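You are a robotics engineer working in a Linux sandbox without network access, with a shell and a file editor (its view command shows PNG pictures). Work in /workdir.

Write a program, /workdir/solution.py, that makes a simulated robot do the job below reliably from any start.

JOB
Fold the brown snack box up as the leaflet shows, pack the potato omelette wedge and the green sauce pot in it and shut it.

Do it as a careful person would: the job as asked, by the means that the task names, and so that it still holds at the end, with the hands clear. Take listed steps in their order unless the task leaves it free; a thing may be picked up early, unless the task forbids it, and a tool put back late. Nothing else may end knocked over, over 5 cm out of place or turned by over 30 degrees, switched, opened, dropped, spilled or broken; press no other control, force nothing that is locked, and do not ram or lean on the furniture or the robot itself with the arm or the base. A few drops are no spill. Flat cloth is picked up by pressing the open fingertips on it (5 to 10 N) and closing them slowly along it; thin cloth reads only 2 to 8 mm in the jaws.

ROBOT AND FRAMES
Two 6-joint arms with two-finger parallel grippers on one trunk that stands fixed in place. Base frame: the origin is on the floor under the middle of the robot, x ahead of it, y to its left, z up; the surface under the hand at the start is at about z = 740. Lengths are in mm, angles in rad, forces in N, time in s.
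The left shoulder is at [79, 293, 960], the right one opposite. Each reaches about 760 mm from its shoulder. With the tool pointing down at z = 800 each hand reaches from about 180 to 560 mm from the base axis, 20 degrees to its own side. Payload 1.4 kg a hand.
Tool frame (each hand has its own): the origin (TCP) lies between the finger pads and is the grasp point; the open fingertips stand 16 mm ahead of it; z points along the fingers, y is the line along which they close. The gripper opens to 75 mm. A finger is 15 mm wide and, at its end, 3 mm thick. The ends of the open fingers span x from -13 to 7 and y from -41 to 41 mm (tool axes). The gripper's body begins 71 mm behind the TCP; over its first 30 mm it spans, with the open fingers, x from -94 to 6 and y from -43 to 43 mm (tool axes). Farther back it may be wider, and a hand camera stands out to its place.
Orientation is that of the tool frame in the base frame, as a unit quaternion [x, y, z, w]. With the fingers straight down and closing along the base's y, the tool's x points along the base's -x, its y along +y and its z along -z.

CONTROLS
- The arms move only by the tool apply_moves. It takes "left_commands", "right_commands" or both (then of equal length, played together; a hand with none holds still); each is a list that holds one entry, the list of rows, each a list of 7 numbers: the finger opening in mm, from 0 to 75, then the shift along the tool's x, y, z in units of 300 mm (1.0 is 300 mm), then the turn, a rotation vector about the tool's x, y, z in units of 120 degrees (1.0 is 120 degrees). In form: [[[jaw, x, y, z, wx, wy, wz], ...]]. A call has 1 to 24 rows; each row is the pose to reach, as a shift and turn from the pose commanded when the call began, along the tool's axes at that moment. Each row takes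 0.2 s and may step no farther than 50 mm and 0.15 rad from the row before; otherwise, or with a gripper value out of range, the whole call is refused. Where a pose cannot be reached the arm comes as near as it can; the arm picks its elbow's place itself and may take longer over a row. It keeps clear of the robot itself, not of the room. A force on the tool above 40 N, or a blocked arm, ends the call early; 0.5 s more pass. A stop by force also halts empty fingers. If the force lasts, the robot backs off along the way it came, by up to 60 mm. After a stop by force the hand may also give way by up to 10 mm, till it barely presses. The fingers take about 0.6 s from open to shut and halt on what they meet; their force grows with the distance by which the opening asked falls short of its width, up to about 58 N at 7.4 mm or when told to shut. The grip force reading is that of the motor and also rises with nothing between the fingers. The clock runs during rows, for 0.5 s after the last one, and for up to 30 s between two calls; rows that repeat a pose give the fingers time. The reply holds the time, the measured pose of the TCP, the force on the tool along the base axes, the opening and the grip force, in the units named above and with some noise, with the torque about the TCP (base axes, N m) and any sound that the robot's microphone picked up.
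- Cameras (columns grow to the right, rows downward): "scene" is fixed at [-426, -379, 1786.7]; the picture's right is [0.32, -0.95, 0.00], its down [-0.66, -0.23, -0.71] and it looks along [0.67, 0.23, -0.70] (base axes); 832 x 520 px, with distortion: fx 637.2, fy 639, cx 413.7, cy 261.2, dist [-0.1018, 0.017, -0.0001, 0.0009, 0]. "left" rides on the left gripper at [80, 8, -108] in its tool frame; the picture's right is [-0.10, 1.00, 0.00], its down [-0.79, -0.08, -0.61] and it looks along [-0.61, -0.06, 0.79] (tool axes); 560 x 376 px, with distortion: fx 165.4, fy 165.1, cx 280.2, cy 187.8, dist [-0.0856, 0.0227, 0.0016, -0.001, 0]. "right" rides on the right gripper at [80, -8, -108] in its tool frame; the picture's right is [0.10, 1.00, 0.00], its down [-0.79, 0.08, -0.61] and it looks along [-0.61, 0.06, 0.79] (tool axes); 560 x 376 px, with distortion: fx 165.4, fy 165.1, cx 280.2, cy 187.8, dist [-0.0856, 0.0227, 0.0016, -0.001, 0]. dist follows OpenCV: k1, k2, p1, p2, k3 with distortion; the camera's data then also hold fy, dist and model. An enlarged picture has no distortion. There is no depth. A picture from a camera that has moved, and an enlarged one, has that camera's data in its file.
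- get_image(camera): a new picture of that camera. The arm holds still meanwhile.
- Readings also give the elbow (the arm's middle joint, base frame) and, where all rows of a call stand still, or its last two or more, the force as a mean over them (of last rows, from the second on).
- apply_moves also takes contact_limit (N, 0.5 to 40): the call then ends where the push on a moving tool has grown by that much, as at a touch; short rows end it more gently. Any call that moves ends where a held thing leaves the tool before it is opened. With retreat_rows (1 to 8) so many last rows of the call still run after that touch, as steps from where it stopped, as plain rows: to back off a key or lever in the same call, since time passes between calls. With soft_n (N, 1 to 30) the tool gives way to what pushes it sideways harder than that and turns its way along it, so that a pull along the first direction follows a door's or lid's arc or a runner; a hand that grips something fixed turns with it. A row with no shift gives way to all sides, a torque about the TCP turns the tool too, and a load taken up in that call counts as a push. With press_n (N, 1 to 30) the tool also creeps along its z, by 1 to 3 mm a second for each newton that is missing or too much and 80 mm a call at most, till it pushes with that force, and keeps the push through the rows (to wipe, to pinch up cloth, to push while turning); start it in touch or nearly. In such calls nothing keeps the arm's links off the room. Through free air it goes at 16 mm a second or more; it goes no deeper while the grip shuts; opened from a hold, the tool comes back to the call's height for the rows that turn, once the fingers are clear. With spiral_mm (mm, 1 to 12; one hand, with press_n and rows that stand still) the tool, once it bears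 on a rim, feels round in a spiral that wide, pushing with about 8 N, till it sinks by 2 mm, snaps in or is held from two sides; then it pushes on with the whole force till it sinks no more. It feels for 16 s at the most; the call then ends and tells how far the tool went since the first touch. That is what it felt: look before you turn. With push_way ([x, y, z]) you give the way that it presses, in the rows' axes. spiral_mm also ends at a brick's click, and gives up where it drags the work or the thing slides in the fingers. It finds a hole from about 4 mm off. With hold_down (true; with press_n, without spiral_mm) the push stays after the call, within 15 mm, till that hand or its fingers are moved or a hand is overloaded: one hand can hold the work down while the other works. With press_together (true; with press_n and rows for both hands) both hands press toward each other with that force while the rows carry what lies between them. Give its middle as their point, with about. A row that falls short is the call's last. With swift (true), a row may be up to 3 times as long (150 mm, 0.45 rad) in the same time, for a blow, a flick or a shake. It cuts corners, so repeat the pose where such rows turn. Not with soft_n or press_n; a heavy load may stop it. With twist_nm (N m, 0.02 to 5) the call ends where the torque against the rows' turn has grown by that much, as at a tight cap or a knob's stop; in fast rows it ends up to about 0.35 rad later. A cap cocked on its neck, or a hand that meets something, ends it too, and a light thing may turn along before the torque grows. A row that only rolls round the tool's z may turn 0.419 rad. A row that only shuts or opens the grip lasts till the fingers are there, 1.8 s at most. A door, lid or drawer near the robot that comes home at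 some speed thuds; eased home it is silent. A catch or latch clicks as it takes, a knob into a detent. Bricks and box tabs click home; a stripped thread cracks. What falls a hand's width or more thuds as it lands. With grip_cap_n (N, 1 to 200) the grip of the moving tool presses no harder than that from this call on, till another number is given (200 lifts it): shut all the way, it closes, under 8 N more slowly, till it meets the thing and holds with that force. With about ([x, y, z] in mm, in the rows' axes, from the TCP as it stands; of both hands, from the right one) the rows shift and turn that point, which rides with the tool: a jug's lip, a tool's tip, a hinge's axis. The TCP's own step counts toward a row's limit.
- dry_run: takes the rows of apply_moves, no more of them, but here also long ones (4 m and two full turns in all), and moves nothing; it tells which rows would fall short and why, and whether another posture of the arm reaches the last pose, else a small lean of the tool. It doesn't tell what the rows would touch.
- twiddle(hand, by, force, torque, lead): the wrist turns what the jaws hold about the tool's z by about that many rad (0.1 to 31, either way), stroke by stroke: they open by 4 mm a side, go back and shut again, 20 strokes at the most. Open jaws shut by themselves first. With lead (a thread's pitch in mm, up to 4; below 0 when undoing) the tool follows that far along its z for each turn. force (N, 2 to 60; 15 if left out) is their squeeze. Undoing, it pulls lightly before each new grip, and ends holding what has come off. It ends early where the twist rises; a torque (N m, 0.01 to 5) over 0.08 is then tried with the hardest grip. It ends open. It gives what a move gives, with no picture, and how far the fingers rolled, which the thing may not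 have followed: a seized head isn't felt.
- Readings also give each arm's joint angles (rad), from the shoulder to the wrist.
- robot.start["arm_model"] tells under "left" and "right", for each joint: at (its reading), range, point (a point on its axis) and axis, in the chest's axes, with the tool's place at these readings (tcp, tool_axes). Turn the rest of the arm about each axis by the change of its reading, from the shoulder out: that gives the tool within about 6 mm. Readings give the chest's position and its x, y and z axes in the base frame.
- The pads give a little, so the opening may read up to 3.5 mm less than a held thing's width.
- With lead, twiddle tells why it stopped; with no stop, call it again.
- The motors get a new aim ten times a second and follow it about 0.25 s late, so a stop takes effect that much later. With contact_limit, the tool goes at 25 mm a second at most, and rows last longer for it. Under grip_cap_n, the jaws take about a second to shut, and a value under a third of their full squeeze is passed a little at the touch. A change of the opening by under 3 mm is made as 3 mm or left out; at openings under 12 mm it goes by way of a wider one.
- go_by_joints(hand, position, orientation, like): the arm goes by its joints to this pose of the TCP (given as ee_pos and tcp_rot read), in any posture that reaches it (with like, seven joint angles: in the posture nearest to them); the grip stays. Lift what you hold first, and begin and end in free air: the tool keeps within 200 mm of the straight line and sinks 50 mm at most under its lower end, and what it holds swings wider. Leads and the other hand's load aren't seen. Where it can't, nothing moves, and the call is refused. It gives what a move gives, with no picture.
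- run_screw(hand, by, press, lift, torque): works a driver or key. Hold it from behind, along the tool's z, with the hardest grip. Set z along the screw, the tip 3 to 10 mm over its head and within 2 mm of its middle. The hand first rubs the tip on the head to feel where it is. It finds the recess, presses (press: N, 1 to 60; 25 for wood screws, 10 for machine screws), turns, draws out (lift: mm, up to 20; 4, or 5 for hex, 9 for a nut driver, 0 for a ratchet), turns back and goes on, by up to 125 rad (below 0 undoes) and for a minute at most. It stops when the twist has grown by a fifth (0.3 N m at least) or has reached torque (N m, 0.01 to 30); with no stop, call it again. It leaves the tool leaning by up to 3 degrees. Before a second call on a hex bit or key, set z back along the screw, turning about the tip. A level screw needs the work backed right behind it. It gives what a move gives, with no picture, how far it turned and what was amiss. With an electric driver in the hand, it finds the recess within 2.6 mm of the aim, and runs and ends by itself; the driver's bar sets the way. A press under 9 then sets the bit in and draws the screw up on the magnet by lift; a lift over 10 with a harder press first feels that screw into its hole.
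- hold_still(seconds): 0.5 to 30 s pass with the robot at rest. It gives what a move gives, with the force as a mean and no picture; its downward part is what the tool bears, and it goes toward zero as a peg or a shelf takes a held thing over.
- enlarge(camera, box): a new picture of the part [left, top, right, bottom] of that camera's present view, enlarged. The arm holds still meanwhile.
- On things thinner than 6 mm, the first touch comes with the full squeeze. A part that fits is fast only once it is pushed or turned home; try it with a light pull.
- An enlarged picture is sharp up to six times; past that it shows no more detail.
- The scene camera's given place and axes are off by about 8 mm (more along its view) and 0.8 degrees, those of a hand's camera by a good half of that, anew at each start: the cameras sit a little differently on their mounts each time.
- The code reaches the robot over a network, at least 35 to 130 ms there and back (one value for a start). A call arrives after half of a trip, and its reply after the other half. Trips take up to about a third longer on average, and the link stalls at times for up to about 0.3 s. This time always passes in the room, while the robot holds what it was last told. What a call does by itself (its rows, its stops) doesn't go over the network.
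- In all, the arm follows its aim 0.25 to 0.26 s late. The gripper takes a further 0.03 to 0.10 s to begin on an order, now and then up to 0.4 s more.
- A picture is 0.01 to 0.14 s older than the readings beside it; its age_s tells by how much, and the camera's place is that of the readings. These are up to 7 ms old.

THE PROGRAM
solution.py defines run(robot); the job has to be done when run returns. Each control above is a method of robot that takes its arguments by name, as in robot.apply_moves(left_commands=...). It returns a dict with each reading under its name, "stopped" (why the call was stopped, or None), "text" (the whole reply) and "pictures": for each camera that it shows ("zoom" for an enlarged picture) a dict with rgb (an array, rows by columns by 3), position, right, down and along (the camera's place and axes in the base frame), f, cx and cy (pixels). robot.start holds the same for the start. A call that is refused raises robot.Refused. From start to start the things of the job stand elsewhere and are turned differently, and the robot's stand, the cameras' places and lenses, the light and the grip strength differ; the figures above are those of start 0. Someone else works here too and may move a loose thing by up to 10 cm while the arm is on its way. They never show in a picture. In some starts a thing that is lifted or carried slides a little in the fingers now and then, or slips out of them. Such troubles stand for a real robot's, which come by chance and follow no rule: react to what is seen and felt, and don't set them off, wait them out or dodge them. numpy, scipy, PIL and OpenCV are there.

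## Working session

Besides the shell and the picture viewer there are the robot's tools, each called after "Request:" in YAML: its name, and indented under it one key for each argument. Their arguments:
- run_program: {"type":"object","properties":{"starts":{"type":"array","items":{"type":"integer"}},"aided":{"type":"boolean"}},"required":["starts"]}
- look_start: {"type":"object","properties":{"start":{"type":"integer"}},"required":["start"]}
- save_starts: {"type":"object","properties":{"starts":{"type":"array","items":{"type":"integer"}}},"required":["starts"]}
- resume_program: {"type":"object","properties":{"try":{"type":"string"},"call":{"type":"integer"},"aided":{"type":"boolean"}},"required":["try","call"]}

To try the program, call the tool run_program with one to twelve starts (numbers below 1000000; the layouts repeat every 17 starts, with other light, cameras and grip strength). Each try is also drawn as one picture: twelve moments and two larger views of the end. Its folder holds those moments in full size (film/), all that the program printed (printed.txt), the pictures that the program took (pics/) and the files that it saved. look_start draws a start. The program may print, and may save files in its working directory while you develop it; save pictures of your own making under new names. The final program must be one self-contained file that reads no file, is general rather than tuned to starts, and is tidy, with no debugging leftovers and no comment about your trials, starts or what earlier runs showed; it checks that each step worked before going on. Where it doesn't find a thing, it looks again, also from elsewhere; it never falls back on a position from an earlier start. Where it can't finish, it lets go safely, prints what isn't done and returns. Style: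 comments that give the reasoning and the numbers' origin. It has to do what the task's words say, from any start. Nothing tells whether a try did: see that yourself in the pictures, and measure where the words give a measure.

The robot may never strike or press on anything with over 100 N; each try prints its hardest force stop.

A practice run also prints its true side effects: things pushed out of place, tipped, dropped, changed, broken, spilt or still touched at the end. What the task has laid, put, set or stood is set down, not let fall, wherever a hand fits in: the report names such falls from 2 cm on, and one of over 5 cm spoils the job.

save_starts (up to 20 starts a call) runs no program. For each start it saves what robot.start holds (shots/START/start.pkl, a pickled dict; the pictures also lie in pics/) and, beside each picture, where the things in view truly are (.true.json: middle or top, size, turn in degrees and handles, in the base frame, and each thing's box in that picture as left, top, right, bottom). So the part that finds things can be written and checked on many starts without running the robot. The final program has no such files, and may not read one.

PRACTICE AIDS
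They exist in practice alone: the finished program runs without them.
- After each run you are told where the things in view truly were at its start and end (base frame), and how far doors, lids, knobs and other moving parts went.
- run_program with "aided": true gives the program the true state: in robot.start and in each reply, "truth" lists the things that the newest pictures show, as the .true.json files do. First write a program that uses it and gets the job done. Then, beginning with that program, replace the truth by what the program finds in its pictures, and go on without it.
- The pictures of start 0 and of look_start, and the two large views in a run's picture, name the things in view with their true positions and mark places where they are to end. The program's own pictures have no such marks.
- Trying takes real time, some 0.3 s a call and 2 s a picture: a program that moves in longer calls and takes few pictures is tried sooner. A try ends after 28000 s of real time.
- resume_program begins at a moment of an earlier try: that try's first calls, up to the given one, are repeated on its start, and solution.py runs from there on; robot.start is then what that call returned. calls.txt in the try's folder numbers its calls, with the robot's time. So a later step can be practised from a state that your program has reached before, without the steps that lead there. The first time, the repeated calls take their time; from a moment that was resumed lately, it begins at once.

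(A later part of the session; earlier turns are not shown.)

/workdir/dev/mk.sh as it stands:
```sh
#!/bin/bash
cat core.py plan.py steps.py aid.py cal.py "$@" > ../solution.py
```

```bash
cd /workdir/src; cat mk.sh; cat dry.py; cat g_job.py
```

```text
#!/bin/bash
# ./mk.sh            -> final program;  ./mk.sh "{'angles':1}" [extra.py] -> with dev hook
cd /workdir/src; cat a_geo.py b_arm.py c_room.py d_eyes.py e_strokes.py f_hands.py g_job.py > ../solution.py
if [ -n "$1" ]; then echo "CFG=$1" >> ../solution.py; cat x_aid.py $2 >> ../solution.py; fi
python -c "compile(open('../solution.py').read(),'s','exec')"
# offline: the whole job on a kinematic stand-in, with every step assumed to work
import sys,time,pickle,traceback
for f in ('a_geo','b_arm','c_room','d_eyes','e_strokes','f_hands','g_job'): exec(compile(open(f+'.py').read(),f+'.py','exec'))
from scipy.spatial.transform import Rotation
np.set_printoptions(precision=1,suppress=True,linewidth=200)
LAY=pickle.load(open('lay40.pkl','rb')); VERB=int(__import__('os').environ.get('V',0))
class Fake:
    def __init__(s,k):
        s.start=pickle.load(open(f'../shots/{k}/start.pkl','rb')); s.o=dict(s.start,text=''); s.a={h:Arm(h,s.start) for h in HANDS}; s.n=0; s.t=0; s.pics=0
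    def apply_moves(s,**kw):
        s.n+=1; s.o=dict(s.o,stopped=None,text='heard click click'); s.t+=.6+.2*len(kw.get('left_commands',kw.get('right_commands'))[0])
        for h in HANDS:
            if h+'_commands' in kw:
                r=kw[h+'_commands'][0][-1]; a=s.g.arms[h=='right']; T=a.nominal(a.q_aim)[0]@inv(TIP)
                s.o[h+'_ee_pos']=T[:3,3].tolist(); s.o[h+'_tcp_rot']=Rotation.from_matrix(T[:3,:3]).as_quat().tolist()
                if 'grip_cap_n' in kw: s.w={8:52,4:45 if 'take_up' in [f.name for f in traceback.extract_stack()] else 6,25:6,15:2,30:2}.get(kw['grip_cap_n'],0),h
                s.o[h+'_opening']=max(r[0],s.w[0] if s.w[1]==h else 0); s.o[h+'_joint angles']=np.insert(a.q_aim,2,0).tolist()
        return s.o
    w=0,''
    class Refused(Exception): pass
    def go_by_joints(s,**k): return s.o
    def hold_still(s,seconds): s.t+=seconds; return s.o
class Stuck(Exception): pass
class Dry(Job):
    def snap(s,arm): s.robot.pics+=1; return arm.view.moved(arm.aim)
    def follow(s,*a): return 1,1
    def measure(s,views,ranges):
        s.mm(views,ranges); return 1,1
    def mm(s,views,ranges):
        K=sum(s.telling(v,list(ranges)) for v in views)+np.eye(len(ranges))/64
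        if VERB or np.diag(np.linalg.inv(K)).max()>9: print('  view',list(ranges),len(views),np.sqrt(np.diag(np.linalg.inv(K))).round(2).tolist())
    def prepare(s):
        for arm in sorted(s.arms,key=lambda arm:-arm.side*arm.aim[1,3]): s.travel(arm,s.raised(arm,arm.q[0]),75); s.go_home(arm)
        s.__dict__.update(pickle.loads(pickle.dumps(LAY[s.k]))); s.log=[]; s.prepared=True; t=time.time(); s.choose_first_wall(); s.log.append(f'({time.time()-t:.0f}s)')
        for a in s.arms: a.view=View(s.robot.start['pictures'][a.name],Arm(a.name,s.robot.start),a); a.view.arm=a
    def recover(s):
        if not s.log[-1].startswith('rake'): raise Stuck('setback')
        s.set_back=False
    def rake(s,name): s.log.append('rake'+name[0]); super().rake(name)
    def find_thing(s,name,v,mid,*a): s.things[name]=shift(s.things[name],2*(mid-s.things[name][:3,3])*(sys._getframe(1).f_code.co_name=='rake'))
    def tow(s,*a): super().tow(*a); s.log.append('t')
    def drag(s,goal): super().drag(goal); s.log.append('D'+str(flat(s.box).round().astype(int).tolist()).replace(' ',''))
    def park(s,name,b): super().park(name,b); s.log.append(f'P{name[0]}'+str(flat(s.things[name])[:2].round().astype(int).tolist()).replace(' ',''))
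    def arrange(s,*d):
        t=time.time(); p=super().arrange(*d); f=sys._getframe(1); s.log.append(f"{f.f_code.co_name.replace('fold_','')}{f.f_locals.get('name','')[-2:]}:{p.arm.name[0].upper()}{p.room:.0f}"+(f'({time.time()-t:.0f}s)' if time.time()-t>6 else '')); return p
    def take_up(s,arm,name,grip,h): s.log.append(f'{name}:{arm.name[0].upper()}{lean(grip):.0f}'); super().take_up(arm,name,grip,h)
def agreement(v,e,grid): return np.where(grid[...,0]*(1 if abs(G.edge[0][1])>.3 else 0)+grid[...,1]>(940 if abs(G.edge[0][1])>.3 else 330),1,-1).astype('f4')
if __name__=='__main__':
  for k in sys.argv[1:]:
    t=time.time(); r=Fake(int(k)); G=r.g=Dry(r); G.k=int(k)
    try: G.work(); end=G.not_done() or 'OK'
    except Stuck as e: end='STUCK '+str(e)
    except Exception: traceback.print_exc(); end='ERR'
    print(k,end,flat(LAY[G.k]['box']).round(),'calls',r.n,'pics',r.pics,'sim',round(r.t),'cpu',round(time.time()-t),'\n   ',*G.log,flush=True)

# ------------------------------------------------------------------ the job

# Card springs back by some 60 degrees, so each fold goes far past square and is held there for a while:
# the place along the crease, the angle, the seconds, and where the other hand may pin the blank.
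BESIDE_WALLS = [(x, y) for x in (0, -25, 25) for y in (95, -100, -150)]
FOLDS = {
    'wall+': (-15, 159, 7, BESIDE_WALLS),
    'wall-': (15, 159, 7, BESIDE_WALLS),
    'flap': (0, 171, 10, [(x, y) for x in (0, -25, 25) for y in (-100, -140, -165)]),
}
RANGES = {'wall+': (0, 110), 'wall-': (0, 110), 'front': (0, 100), 'inner': (0, 130), 'back': (0, 94), 'lid': (-40, 96),
          'ear+': (-40, 104), 'ear-': (-40, 104), 'flap': (0, 108)}
LID_RANGES = {'back': (40, 94), 'lid': (-44, 70), 'flap': (66, 108)}
ALWAYS = slice(None)


class Job(Hands):
    """The leaflet's steps."""

    def __init__(self, robot):
        super().__init__(robot)
        self.tries = collections.Counter()
        self.missed, self.extra_tilt = [], collections.Counter()  # the pinches that have slipped, and what they taught
        self.walls = ['wall+', 'wall-']
        self.prepared = self.set_back = False

    def prepare(self):
        # Straight up first, the arm that stands farther inward last, so that neither sweeps over the table.
        for arm in sorted(self.arms, key=lambda arm: -arm.side * arm.aim[1, 3]):
            self.travel(arm, self.raised(arm, arm.q[0]), 75)
            self.go_home(arm)
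        self.survey()
        self.find_blank(self.overview)
        agree, sought = np.sum([self.fit(view, (22, 14, 8, 4, 3)) for view in self.overview], 0)
        if agree < .6 * sought:
            self.box = None
            raise Setback('the flat box is not to be seen')
        self.find_surroundings()
        for arm in self.arms:
            self.calibrate(arm)
        self.find_surroundings()
        self.choose_first_wall()
        self.prepared = True

    def choose_first_wall(self):
        """Begin with the side wall that needs the least shifting of the blank; once up, it is the handle."""
        self.walls.sort(key=lambda wall: -self.placement(self.lifting(wall), content=True)[1])

    def find_surroundings(self):
        self.find_leaflet(self.overview)
        self.find_table_edge(self.overview)
        for name in GRIP:
            self.find_thing(name, self.overview, (520, 100), 340)

    def folding(self, name, angles):
        """The demand of fold."""
        along, peak, _, spots = FOLDS[name]
        states = [angles] + [{**angles, name: k} for k in (90, peak)]
        return [(folds(name, angles, along, peak), (holds(spots, states), ALWAYS))]

    def lifting(self, name):
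        """The demands of lift and of the fold that follows."""
        later = [self.folding(name, {**self.angles, name: 12})] if name in FOLDS else []
        return [(pinches(name, self.angles, self.missed),)], *later

    def lift(self, name):
        """Nothing gets under a flat panel. So pinch it between its edge and the card behind its crease, and tip the hand."""
        plan = self.arrange(*self.lifting(name))
        arm, (path,), (out, hinge) = plan.arm, plan.paths, crease_frame(name)[0].T[:2, :3]
        top = math.degrees(distance(path[1], path[3])[1])
        posture = arm.name, name, plan.tag[2]
        T = about(path[1][:3, 3], hinge * rad(self.extra_tilt[posture])) @ path[1]
        self.press(arm, [path[0], T], 75, 17)
        self.unsure = {name: (0, 28)}
        arm.jaw = 44
        self.move(arm, [(T, 44, -17 * UP)], hold=4, grip_cap_n=7)
        width = arm.opening
        T = shift(T, out * (out @ (self.tips_in_box(arm) - T[:3, 3])))
        for tips, squeeze in ((range(1, 5), 7), ([4, 4, 4, 5, 6, 8, 10, *np.arange(top, 11, -3)[::-1], *[top] * 10], 12)):
            self.move(arm, [(about(T[:3, 3] - out * width / 2, -hinge * rad(k)) @ T, 44, -20 * UP) for k in tips], grip_cap_n=squeeze)
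        held, T = arm.opening > 48, arm.aim
        arm.jaw = min(arm.opening + 7, 75)
        self.go(arm, [(T, arm.jaw, -8 * UP), (T, arm.jaw, -3 * UP), T, shift(T, 6 * UP), shift(T, 50 * UP)], hold=0, grip_cap_n=200)
        if not held:
            # The tilt shares the push between the fingers: too little and the outer one rides over the edge,
            # too much and the inner one slides across the crease.
            self.extra_tilt[posture] += .7 * (width > 69) - .7 * (width < 57)
            self.missed.append(plan.tag)
        self.expect(**{name: 12})
        self.inspect(self.unsure, 1)

    def sweep(self, arm, path, way, pushes):
        """Lead the shut fingertips in from outside and along a way of (pose, way out of the panel)."""
        first, out = way[0]
        self.approach(arm, path[0], 0)
        self.move(arm, [shift(first, 12 * out + 6 * UP), shift(first, 12 * out), first], step=10, hold=0)
        self.move(arm, [(T, 0, -push * out) for (T, out), push in zip(way, np.linspace(*pushes, len(way)))])

    def fold(self, name):
        along, peak, seconds, _ = FOLDS[name]
        plan = self.arrange(self.folding(name, self.angles))
        arm, mate, (path, hold) = plan.arm, self.other(plan.arm), plan.paths
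        self.go_home(arm)
        self.press(mate, hold, 50, 16)
        stages = [self.angles[name], *np.arange(peak, self.angles[name] + 3, -7)[::-1]]
        way = [fold_pose(name, {**self.angles, name: k}, along, path[0][:3, :3]) for k in stages]
        ear = name.replace('wall', 'ear')
        self.unsure = {name: RANGES[name]} | ({} if name == 'flap' else {ear: (-60, 20)})
        self.sweep(arm, path, way, (1, 4))
        self.wait(min(30, seconds * self.tries['fold', name]))
        self.move(arm, [T for (T, _), k in zip(way, stages) if k > 65][::-2], hold=0)
        self.expect(**{**dict.fromkeys(self.unsure, -20), name: 95})
        self.withdraw(arm)
        self.let_up(mate)
        self.inspect(self.unsure)

    def fold_ear(self, name, peak=150):
        """The other hand holds the side wall just short of upright: beyond that the ear would catch on the floor."""
        wall, side = name.replace('ear', 'wall'), 1 if name == 'ear+' else -1
        upright = {**self.angles, wall: 88}
        plan = self.arrange([(ear_pushes(name, upright, peak), (wall_grips(wall, upright), ALWAYS))])
        arm, mate, (path, (over, grip)) = plan.arm, self.other(plan.arm), plan.paths
        slant = side * cosd(self.angles[wall]) * X_WAY
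        self.go_home(arm)
        self.approach(mate, shift(over, 50 * slant), 40)
        self.move(mate, [shift(grip, 20 * UP + 30 * slant), shift(grip, 4 * UP)], hold=0)
        self.move(mate, [(shift(grip, 4 * UP), 10), (grip, 3), (grip, 0, -4 * UP), (grip, 0, -10 * UP)], hold=3)
        self.expect(**{wall: 88})
        stages = [self.angles[name], *np.arange(peak, self.angles[name] + 3, -10)[::-1]]
        way = [ear_pose(name, {**upright, name: k}, path[0][:3, :3])[::2] for k in stages]
        self.unsure = {wall: (70, 110), name: RANGES[name]}
        self.sweep(arm, path, way, (1.5, 1.5))
        self.wait(min(30, 8 * self.tries['fold_ear', name]))
        self.move(arm, [T for (T, _), k in zip(way, stages) if k > 60][::-2], hold=0)
        self.expect(**{name: 90})
        self.withdraw(arm)
        self.go_home(arm)
        self.expect(**{wall: 90})
        self.let_go(mate)
        self.inspect(self.unsure)

    def fold_front(self):
        """Front wall up and inner wall over in one stroke; then a press on the ridge sets the tabs in their slots."""
        pins = holds([(x, y) for x in (0, -25, 25) for y in (-25, -45)], [self.angles] * 2)
        plan = self.arrange([(front_strokes(self.angles, -35 * side), (pins, slice(1, None)),
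                              (ridge_presses(self.angles, 64 * side), slice(-1, None))) for side in (1, -1)])
        arm, mate, (path, hold, ridge) = plan.arm, self.other(plan.arm), plan.paths
        self.go_home(arm)
        self.press(mate, hold, 50, 18)
        entry, way = front_path(self.angles, *plan.tag)
        self.approach(arm, entry[0], way[0][1])
        self.unsure = {'front': (0, 100), 'inner': (0, 130)}
        self.move(arm, [*entry[1:], way[0][0]], step=10, hold=0)
        for part in (way[:10], way[10:20], way[20:]):
            self.move(arm, [(T, jaw, -out) for T, jaw, out, _ in part], step=12, twist=.07, hold=0)
        self.heard = ''
        self.move(arm, [(path[-1], 12)])
        self.move(arm, [(path[-1], 0)], hold=6, grip_cap_n=25)
        if not 2.5 < arm.opening < 12:
            raise Setback('the front wall is not between the fingers')
        self.expect(front=90, top=54, inner=126, **{'ear+': 90, 'ear-': 90})
        self.let_up(mate)
        for offset in (0, 1.5, -1.5, 3):
            if self.heard.count('click') < 2:
                self.press_ridge(mate, arm, shift(ridge, offset * Y_WAY))
        self.go_home(mate)
        # Unless the tabs hold it, the front wall springs back to about 52 degrees.
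        clicked = 'click' in self.heard
        self.expect(**{'top': 88, 'inner': 92} if clicked else {'front': 52, 'top': 34, 'inner': 76})
        self.let_go(arm, 40 if clicked else 75)
        self.inspect({'front': (20, 100)} if clicked else self.unsure)
        self.latched = bool(self.angles['front'] > 80 and clicked)
        if self.latched:
            self.expect(**dict.fromkeys(('wall+', 'wall-', 'front'), 90))

    def press_ridge(self, arm, holder, path):
        """The tabs snap in at about 24 N, provided that the other hand's grip lets the inner wall slide."""
        self.approach(arm, path[0], 0)
        T, across = path[1], path[1, 1, 3]
        self.move(arm, [shift(T, 8 * UP), shift(T, 3 * UP), T])
        self.go(holder, [(holder.aim, 0)], hold=4, grip_cap_n=4)
        # Should the fingertips slip off and strike the box's floor, the grip still holds and the press can be repeated.
        with contextlib.suppress(Setback):
            for force in range(4, 37, 4):
                self.move(arm, [(T, 0, -force * UP)], hold=3)
                # The ridge gives way inward; the readings follow that, and the arm's bending, by 1 mm for every 8 N.
                _, y, z = self.tips_in_box(arm)
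                lag = across - 1 - force / 8 - y
                if self.heard.count('click') >= 2 or z < 46 or lag > 4:
                    break
                T = shift(T, np.clip(.6 * lag, -2, 2) * Y_WAY)
            self.move(arm, [(T, 0, -force / 2 * UP), T], hold=0)
        self.go(holder, [(holder.aim, 0)], hold=4, grip_cap_n=25)
        self.go(arm, [shift(arm.aim, 45 * UP)])

    def raise_lid(self):
        """The creases of back wall and lid stay where they are put, so this goes on from wherever they are."""
        steps, states = [], [self.angles]
        for below, back, lid, strokes, step in ((8, 14, 6, flap_lifts, self.lift_lid), (56, 58, 10, lid_raises, self.push_lid),
                                                (999, *OPEN.values(), lid_grips, self.stand_back_wall)):
            if slope(self.angles) < below:
                steps.append((step, strokes, strokes(states[-1])))
                states.append({**self.angles, 'back': back, 'lid': lid})
        plan = self.arrange([(wall_handles('front', *states), *((strokes, slice(2, 3)) for *_, strokes in steps))],
                            *self.shutting(states[-1]))
        holder, arm = plan.arm, self.other(plan.arm)
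        self.go_home(arm)
        self.grip_wall(holder, plan.paths[0])
        self.go(holder, [(holder.aim, 0, -6 * UP)])
        for step, strokes, _ in steps:
            step(arm, self.choose(arm, strokes(self.angles)))
        self.let_go(holder)
        self.inspect(self.unsure)

    def lift_lid(self, arm, path):
        self.approach(arm, path[0], 36)
        self.unsure = {**LID_RANGES, 'back': (0, 30), 'lid': (-10, 30)}
        self.move(arm, [path[1], (path[1], 0)], hold=6, grip_cap_n=15)
        self.move(arm, path[2:], step=15, hold=5)
        self.move(arm, [path[3], (path[3], 30), path[3], path[3] @ pose(-50 * UP)], hold=2, grip_cap_n=200)
        self.expect(back=14, lid=6)
        self.inspect(self.unsure, 2, arm)
        if slope(self.angles) < 8:
            raise Setback('the lid has not come off the table')

    def push_lid(self, arm, path):
        self.approach(arm, shift(path[0], 60 * UP), 0)
        self.unsure = {**LID_RANGES, 'back': (0, 80), 'lid': (-10, 80)}
        self.move(arm, [path[0], shift(path[1], -25 * Y_WAY), *path[1:]], step=10, hold=3)
        self.move(arm, [shift(path[-1], [0, -50, 10])], step=15)
        self.expect(back=58, lid=10)
        self.inspect(self.unsure, 2, arm)
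        if slope(self.angles) < 56:
            raise Setback('the lid has not come up')

    def stand_back_wall(self, arm, path):
        """The two creases take 3 to 7 N at the back wall's top; what is left of the push sets it on its stop."""
        holder = self.other(arm)
        self.approach(arm, path[0], 30)
        self.unsure = LID_RANGES
        self.move(arm, [path[1], (path[1], 0)], step=10, hold=5, grip_cap_n=30)
        way = [(T, 0, push * (Y_WAY - .45 * UP)) for T, push in zip([*path[1:-1], *[path[-2]] * 4], (2, 3, 3, 4, 4, 5, 6, 7.5, 9))]
        back = [(holder.aim, 0, -self.box[:3, 1] * push[1] - 6 * UP) for *_, push in way]
        self.go_together({arm: self.in_base(way), holder: back}, step=4, twist=.04, hold=6)
        self.go_together({arm: [arm.aim] * 3, holder: [(holder.aim, 0, -6 * UP)] * 3}, hold=0)
        self.expect(**OPEN)
        self.move(arm, [(path[-2], 30), *path[-2:]], step=12, grip_cap_n=200)

    def flap_edge(self):
        return apply(panel_frames(self.angles)['flap'], [0, -294.6, 0])

    def pack(self, name):
        """The pot goes into one half and the wedge into the other, clear of the strip that the flap will take."""
        if name not in self.things:
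            self.seek(name)
        if self.in_box(name):
            return self.packed.add(name)
        places = np.array([pose([x, y, CARD], turn(z=yaw)) for x in (-41, -34, -27, 27, 34, 41) for y in (-15, -3, 9)
                           for yaw in range(0, 360, 30 if name == 'pot' else 15) if name == 'wedge' or abs(x) > 30])
        outline = apply(places, FOOTPRINT[name])
        room = np.minimum(72 - abs(outline[..., 0]), np.minimum(38 - outline[..., 1], outline[..., 1] + 52)).min(1)
        for other in self.packed:
            room = np.minimum(room, footprint_distance(other, inv(self.box) @ self.things[other], outline).min(1) - 8)
        if not self.carry(name, places[room > 0], -.5 * np.minimum(room[room > 0], 8)):
            return self.park(name, [self.box])
        views = self.look_inside()
        self.find_thing(name, views, self.box[:3, 3], 100, CARD)
        if name in self.things and self.in_box(name):
            self.packed.add(name)

    def in_box(self, name):
        return np.less(abs(apply(inv(self.box), self.things[name][:3, 3])[:2]), (70, 50)).all()

    def look_inside(self):
        T = pose([0, 50, 230] - ANY @ CAMERA[:3, 3], ANY)[ANY @ [-sind(18), 0, cosd(18)] @ unit([0, -50, -230]) > cosd(16)]
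        T = np.concatenate([shift(T, [x, 0, z]) for x in (0, -25, 25) for z in (0, 40)])
        plan = self.best_plan(self.box, [(Strokes([T], 0, [self.angles]),)], effort=1)
        self.go_home(self.other(plan.arm))
        self.travel(plan.arm, self.box @ plan.paths[0][0], 0)
        views = [self.snap(plan.arm)]
        self.follow(views)
        return views

    def shutting(self, angles):
        """The demands of lower_lid and tuck_flap."""
        lowered = {**angles, 'back': 91, 'lid': 33}
        return ([(front_stops(angles, lowered), (corner_leads(angles), slice(1, 2)))],
                [(corner_pinches({**lowered, 'lid': 28}),)])

    def lower_lid(self):
        """The creases take 0.1 N m. Until the lid slopes enough to be pushed downward, that would slide the box."""
        plan = self.arrange(*self.shutting(self.angles))
        stopper, arm, (stop, path) = plan.arm, self.other(plan.arm), plan.paths
        self.go_home(arm)
        self.approach(stopper, stop[0], 0)
        self.move(stopper, [shift(stop[1], 15 * Y_WAY), stop[1]], step=10)
        self.approach(arm, path[0], 29)
        self.unsure = LID_RANGES
        # Bearing toward the back wall's middle turns neither crease and keeps the box from tipping forward.
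        way = [(T, 29, 2.5 * unit([0, -62, 31] - T[:3, 3] * [0, 1, 1]) + .7 * Y_WAY) for T in path[1:-1]]
        self.move(arm, [path[1], way[0]], step=8, hold=2)
        self.move(arm, way, step=8, twist=.05, hold=3)
        self.expect(back=91, lid=30)
        self.move(arm, path[-2:], step=15)
        self.move(stopper, [shift(stop[1], [0, 40, 20])], step=15)
        self.inspect(self.unsure)

    def tuck_flap(self):
        """Left to itself the flap would land on the front wall, so one hand keeps it bent in on the way down."""
        plan = self.arrange([(corner_pinches(self.angles),)])
        arm, (T, jaws, states) = plan.arm, corner_path(self.angles, *plan.tag)
        self.approach(arm, T[0], jaws[0])
        self.unsure = {'back': (83, 91), 'lid': (10, 95)}
        self.move(arm, [T[1], (T[2], jaws[2])], step=8, hold=5, grip_cap_n=200)
        # A push straight down turns the lid without sliding the box.
        self.move(arm, [(step, jaws[2], -1.5 * UP) for step in T[2:-2]], step=5, twist=.05, hold=4)
        self.move(arm, [(T[-2], jaws[-2])], step=5, hold=3)
        self.expect(lid=states[-1]['lid'] - 4)
        self.move(arm, T[-1:])
        self.inspect(self.unsure)

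    def press_lid(self):
        """The lid sinks between the side walls. With the flap outside it would stay 10 degrees or more short of level."""
        plan = self.arrange([(lid_presses(self.angles),)])
        arm, (path,) = plan.arm, plan.paths
        self.approach(arm, path[0], 0)
        self.unsure = {'back': (83, 91), 'lid': (50, 96)}
        self.move(arm, [shift(path[1], 10 * UP)], hold=0)
        self.move(arm, [path[1], *((T, 0, -1.5 * UP) for T in path[2:])], step=5, hold=3)
        # The flap only just fits, so the fingertips draw the lid along until the back wall is square; that takes 1.7 N.
        way = 62 * rad(90 - self.angles['back']) * (abs(90 - self.angles['back']) > 1.5)
        T = shift(path[-1], (self.tips_in_box(arm) - path[-1, :3, 3]) * [1, 1, 0] + way * Y_WAY)
        for force in (3, 5, 6):
            if self.tips_in_box(arm)[2] > T[2, 3] + 1.5 or way and force < 6:
                self.move(arm, [(T, 0, 1.7 * np.sign(way) * Y_WAY - force * UP)], hold=3)
        self.expect(back=91, lid=89)
        arm.aim = arm.tips()
        self.let_up(arm)
        self.inspect(self.unsure)

    def lift_or_fold(self, name):
        """At 7 degrees a panel's edge is 7 mm up, enough for a fingertip; if one has missed it, ask for more."""
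        return self.lift if self.angles[name] < (10 if self.tries['fold', name] else 7) else self.fold, name

    def next_step(self):
        """What the leaflet and the job call for, given what was last seen: a method and its arguments."""
        angles = self.angles
        if not self.prepared:
            return self.prepare,
        if not self.latched:
            for wall in self.walls:
                if angles[wall] < 90 - 2 * self.tries['fold', wall] and angles[wall.replace('wall', 'ear')] < 45:
                    return self.lift_or_fold(wall)
                # The inner wall's edge is eased off the table early: later the ears leave the hand no room to tip.
                if angles['front'] + angles['top'] + angles['inner'] < (7 if angles['ear+'] < 45 else 4):
                    return self.lift, 'inner'
            for ear in ('ear+', 'ear-'):
                if angles[ear] < 72:
                    return self.fold_ear, ear
            return self.fold_front,
        if len(self.packed) < len(GRIP):
            if angles['flap'] < 85 and slope(angles) < 8:
                return self.lift_or_fold('flap')
            if angles['back'] < 88 - 2 * self.tries['raise_lid',] or self.flap_edge()[1] > 4 * self.tries['raise_lid',] - 56:
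                return self.raise_lid,
        for name in GRIP:
            if name not in self.packed:
                return self.pack, name
        level = 178.5 - min(self.tries['press_lid',], 4)
        for step, reached in ((self.lower_lid, 108), (self.tuck_flap, 157), (self.press_lid, level)):
            if slope(angles) < reached:
                return step,

    def hands_off(self):
        """Get both hands clear without dropping anything."""
        if self.load:
            arm, name, taken = self.load
            if arm.opening > GRIP[name][0] - 15:
                self.travel(arm, shift(taken, 100 * UP), pace=.5)
                self.go(arm, [shift(taken, 15 * UP), taken], step=8, hold=2)
                self.release_load(arm)
            self.load = None
        for arm in self.arms:
            if self.box is not None and arm.aim[2, 3] < TABLE + 190:
                # A front wall that has not latched spreads, and would wedge itself between half-open fingers.
                self.let_go(arm, min(75, arm.opening + (75 if 'front' in self.unsure and arm.opening > 2.5 else 16)))
        for arm in self.arms:
            self.go_home(arm)

    def recover(self):
        """After a setback, look at everything afresh."""
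        self.hands_off()
        if self.prepared:
            self.survey()
            agree, sought = self.measure(self.overview, self.unsure) if self.unsure else self.follow(self.overview)
            if agree < .7 * sought:
                self.find_box_anew()
            for name in set(GRIP) - self.packed:
                self.find_thing(name, self.overview, (520, 100), 340)
            if self.unsure:
                self.inspect(self.unsure)
            self.latched = bool(self.latched and self.angles['front'] > 78)
        self.set_back = False

    def find_box_anew(self):
        """Search the whole table for the box, and try all the creases that are free to move."""
        ranges = {name: span for name, span in RANGES.items() if not self.latched or name in LID_RANGES}
        before, fits = (self.state(), self.spread), []
        for box in self.box, match(self.overview, by_colour(like_card), box_pattern(self.angles), (400, -80), 320, 8, range(0, 360, 5))[0]:
            self.set_state(before[0])
            self.box, self.spread = box, before[1].copy()
            self.doubt(BOX_PART, [15, 15, 5])
            self.follow(self.overview)
            fits.append((*self.measure(self.overview, ranges), self.state(), self.spread))
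        agree, sought, x, spread = max(fits, key=lambda fit: fit[0])
        x, self.spread = (x, spread) if agree > .5 * sought else before
        self.set_state(x)
        if agree <= .5 * sought:
            self.tries['recover',] += 6
            raise Setback('the box is not to be made out')

    def work(self):
        for step, *arguments in iter(lambda: (self.recover,) if self.set_back else self.next_step(), None):
            key = step.__name__, *arguments
            self.tries[key] += 1
            if self.tries[key] > (20 if self.set_back else 12 if step == self.lift else 7):
                return
            try:
                step(*arguments)
            except Setback as why:
                print(f"{' '.join(key)}: {why}")
                self.set_back = True

    def not_done(self):
        shut = self.latched and self.next_step() is None
        missing = [] if self.latched and self.angles['back'] > 80 else ['the box is not folded up']
        missing += [f'the {name} is not packed' for name in GRIP if name not in self.packed]
        return missing + ([] if shut else ['the lid is not shut'])


def run(robot):
    finish(Job(robot))


def finish(job):
    job.work()
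    for _ in range(3):
        with contextlib.suppress(Setback):
            job.hands_off()
            break
    print('Not done: ' + ', '.join(job.not_done()) if job.not_done() else 'Done.')
```

```bash
cd /workdir/src; export OMP_NUM_THREADS=1; (python dry.py 0 1 2 3 4 5 6 7 8 > /tmp/d1.txt 2>&1 &) ; timeout 560 python dry.py 9 10 11 12 13 14 15 16 > /tmp/d2.txt 2>&1; sleep 5; cat /tmp/d1.txt /tmp/d2.txt
```

```text
0 OK [400. -16. -41.] calls 272 pics 74 sim 765 cpu 28 
    (1s) pot:L15 Pp[580,232] liftl+:R15 foldl+:R18 lifter:L14 t D[394,-63,-32] liftl-:R15 foldl-:L16 earr+:L17 earr-:L17 t D[319,-63,-32] front:L8 t D[394,-63,-20] liftap:R15 foldap:R20 t D[369,-33,-20] raise_lid:L8 pot:L28 wedge:L50 Pw[472,136] wedge:L15 lower_lid:L26 tuck_flap:L42 press_lid:R24
1 OK [ 303. -105.  -69.] calls 278 pics 76 sim 785 cpu 29 
    (1s) pot:L0 Pp[544,208] liftl+:R15 foldl+:R16 wedge:L44 Pw[652,76] t D[394,-63,-20] lifter:L14 t D[394,-63,-32] liftl-:R15 foldl-:L16 earr+:L17 earr-:L17 t D[319,-63,-32] front:L8 t D[394,-63,-20] liftap:R15 foldap:R19 t D[369,-33,-20] raise_lid:L8 pot:L0 wedge:L44 lower_lid:L26 tuck_flap:L42 press_lid:R24
2 OK [ 467. -155.    8.] calls 329 pics 90 sim 908 cpu 71 
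    (2s) pot:L0 Pp[448,244] D[544,-153,8] liftl-:R17 foldl-:L22 wedge:L15 Pw[592,280] t D[444,-3,-8] lifter:L14 t D[469,-183,-44] liftl+:R3 t D[469,-62,-32] foldl+:R22 t D[444,-63,-8] earr+:L17 t D[494,-63,-8] earr-:L17 t D[444,-212,-8] front:L13(15s) t D[444,-92,-8] liftap:R15 foldap:R20 t D[469,-183,-44] raise_lid:L8(18s) pot:L36 wedge:L28 Pw[448,172] wedge:L50 t D[444,-63,-8] lower_lid:L41 tuck_flap:L31 press_lid:R20
3 OK [342. -60. -61.] calls 278 pics 76 sim 783 cpu 30 
    (1s) pot:L0 Pp[508,220] liftl+:R15 foldl+:R18 wedge:L44 Pw[628,172] t D[394,-63,-20] lifter:L14 t D[394,-63,-32] liftl-:R15 foldl-:L16 earr+:L17 earr-:L17 t D[319,-63,-32] front:L8 t D[394,-63,-20] liftap:R15 foldap:R20 t D[394,-33,-20] raise_lid:L8 pot:L0 wedge:L28 lower_lid:L26 tuck_flap:L28 press_lid:R22
4 OK [ 395. -249.  -48.] calls 267 pics 72 sim 752 cpu 31 
    (1s) liftl-:R15 foldl-:L19 pot:L0 Pp[544,208] wedge:R44 Pw[472,184] t D[394,-63,-20] lifter:L14 liftl+:R12 foldl+:R15 earr+:L18 earr-:L17 t D[319,-63,-32] front:L3 t D[394,-63,-20] liftap:R15 foldap:R17 raise_lid:L8 pot:L0 wedge:L15 lower_lid:L31 tuck_flap:L48 press_lid:R24
5 OK [ 437. -143.  -75.] calls 255 pics 69 sim 742 cpu 24 
    (0s) liftl-:R15 foldl-:L16 t D[393,-63,-32] lifter:L14 liftl+:R15 foldl+:R15 earr+:L17 earr-:L16 t D[319,-123,-32] front:L8 t D[394,-63,-20] liftap:R15 foldap:R19 raise_lid:L8 pot:L36 wedge:R50 Pw[544,136] wedge:L28 lower_lid:L32 tuck_flap:L48 press_lid:R24
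  view ['wall-', 'ear-'] 2 [0.47, 4.07]
pack wedge: the wedge had to be drawn nearer first
6 OK [ 429. -130.  -12.] calls 258 pics 71 sim 750 cpu 28 
    (1s) D[394,-123,-12] liftl+:R13 foldl+:R22 lifter:R9 t D[419,-93,-20] liftl-:R15 foldl-:L19 earr+:L17 earr-:L17 t D[319,-122,-32] front:L7 t D[394,-63,-20] liftap:R15 foldap:R17 raise_lid:L8 pot:R50 rakew wedge:L44 lower_lid:L32 tuck_flap:L48 press_lid:R24
9 OK [ 355. -132.  -10.] calls 258 pics 71 sim 721 cpu 31 
    (1s) liftl+:R15 foldl+:R14 lifter:R14 t D[394,-63,-32] liftl-:R15 foldl-:L16 earr+:L17 earr-:L17 pot:L0 Pp[508,220] t D[319,-63,-32] front:L8 t D[394,-63,-20] liftap:R15 foldap:R19 t D[344,-3,-20] raise_lid:L8 pot:L0 wedge:R36 lower_lid:L12 tuck_flap:L56 press_lid:L24
10 OK [ 412. -144.  -29.] calls 256 pics 69 sim 739 cpu 29 
    (1s) liftl+:R15 foldl+:R18 lifter:R14 pot:L0 Pp[532,208] t D[394,-63,-32] liftl-:R15 foldl-:L16 earr+:L17 earr-:L17 t D[319,-63,-32] front:L8 t D[394,-63,-20] liftap:R15 foldap:R17 raise_lid:L8 pot:L0 wedge:L44 lower_lid:L31 tuck_flap:L48 press_lid:R24
11 OK [ 346. -170.  -29.] calls 262 pics 69 sim 760 cpu 27 
    (1s) pot:L0 Pp[532,208] liftl+:R15 foldl+:R17 lifter:R13 t D[394,-63,-32] liftl-:R15 foldl-:L16 earr+:L10 earr-:L17 t D[319,-63,-32] front:L8 t D[394,-33,-20] liftap:R15 foldap:R20 raise_lid:L8 pot:L0 wedge:R28 lower_lid:L26 tuck_flap:L28 press_lid:R22
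12 OK [ 258. -148.  -79.] calls 283 pics 78 sim 804 cpu 35 
    (1s) pot:L0 Pp[508,220] D[344,-63,-79] liftl-:R15 foldl-:L18 t D[369,-63,-20] lifter:L14 t D[344,-33,-20] liftl+:R15 foldl+:R13 earr+:L21 t D[393,-62,-20] earr-:L17 t D[319,-63,-32] front:L8 t D[394,-63,-20] liftap:R15 foldap:R20 t D[319,-3,-20] raise_lid:L8 pot:L0 wedge:L28 lower_lid:L10 tuck_flap:L51 press_lid:L24
13 OK [331. -86. -44.] calls 254 pics 69 sim 725 cpu 26 
    (1s) liftl+:R15 foldl+:R15 lifter:R4 wedge:L28 Pw[544,208] t D[394,-63,-32] liftl-:R15 foldl-:L16 earr+:L17 earr-:L17 t D[319,-63,-32] front:L8 t D[394,-33,-20] liftap:R15 foldap:R19 raise_lid:L8 pot:L50 wedge:L44 lower_lid:L26 tuck_flap:L28 press_lid:R22
14 OK [ 398. -208.  -35.] calls 245 pics 66 sim 723 cpu 44 
    (0s) liftl+:R15 foldl+:R20 lifter:R14 t D[394,-63,-32] liftl-:R15 foldl-:L16 earr+:L6 earr-:L17 t D[419,-123,4] front:L2(20s) liftap:R15 foldap:R10 t D[394,-63,-20] raise_lid:L8 pot:L0 wedge:L44 lower_lid:L32 tuck_flap:L48 press_lid:R24
15 OK [386. -56. -26.] calls 243 pics 68 sim 696 cpu 27 
    (1s) liftl+:R15 foldl+:R16 lifter:L14 t D[394,-63,-32] liftl-:R15 foldl-:L16 earr+:L17 earr-:L17 t D[319,-63,-32] front:L4 t D[394,-63,-20] liftap:R15 foldap:R19 t D[369,-33,-20] raise_lid:L8 pot:R36 wedge:L15 lower_lid:L26 tuck_flap:L42 press_lid:R24
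16 OK [448. -51. -15.] calls 259 pics 71 sim 737 cpu 26 
    (0s) wedge:L15 Pw[520,244] liftl-:R17 foldl-:L24 t D[394,-63,-20] lifter:L14 liftl+:R12 foldl+:R15 earr+:L21 earr-:L17 t D[319,-63,-32] front:L8 t D[394,-63,-20] liftap:R15 foldap:R19 t D[394,-33,-20] raise_lid:L8 pot:L44 wedge:L44 lower_lid:L26 tuck_flap:L28 press_lid:R22
```

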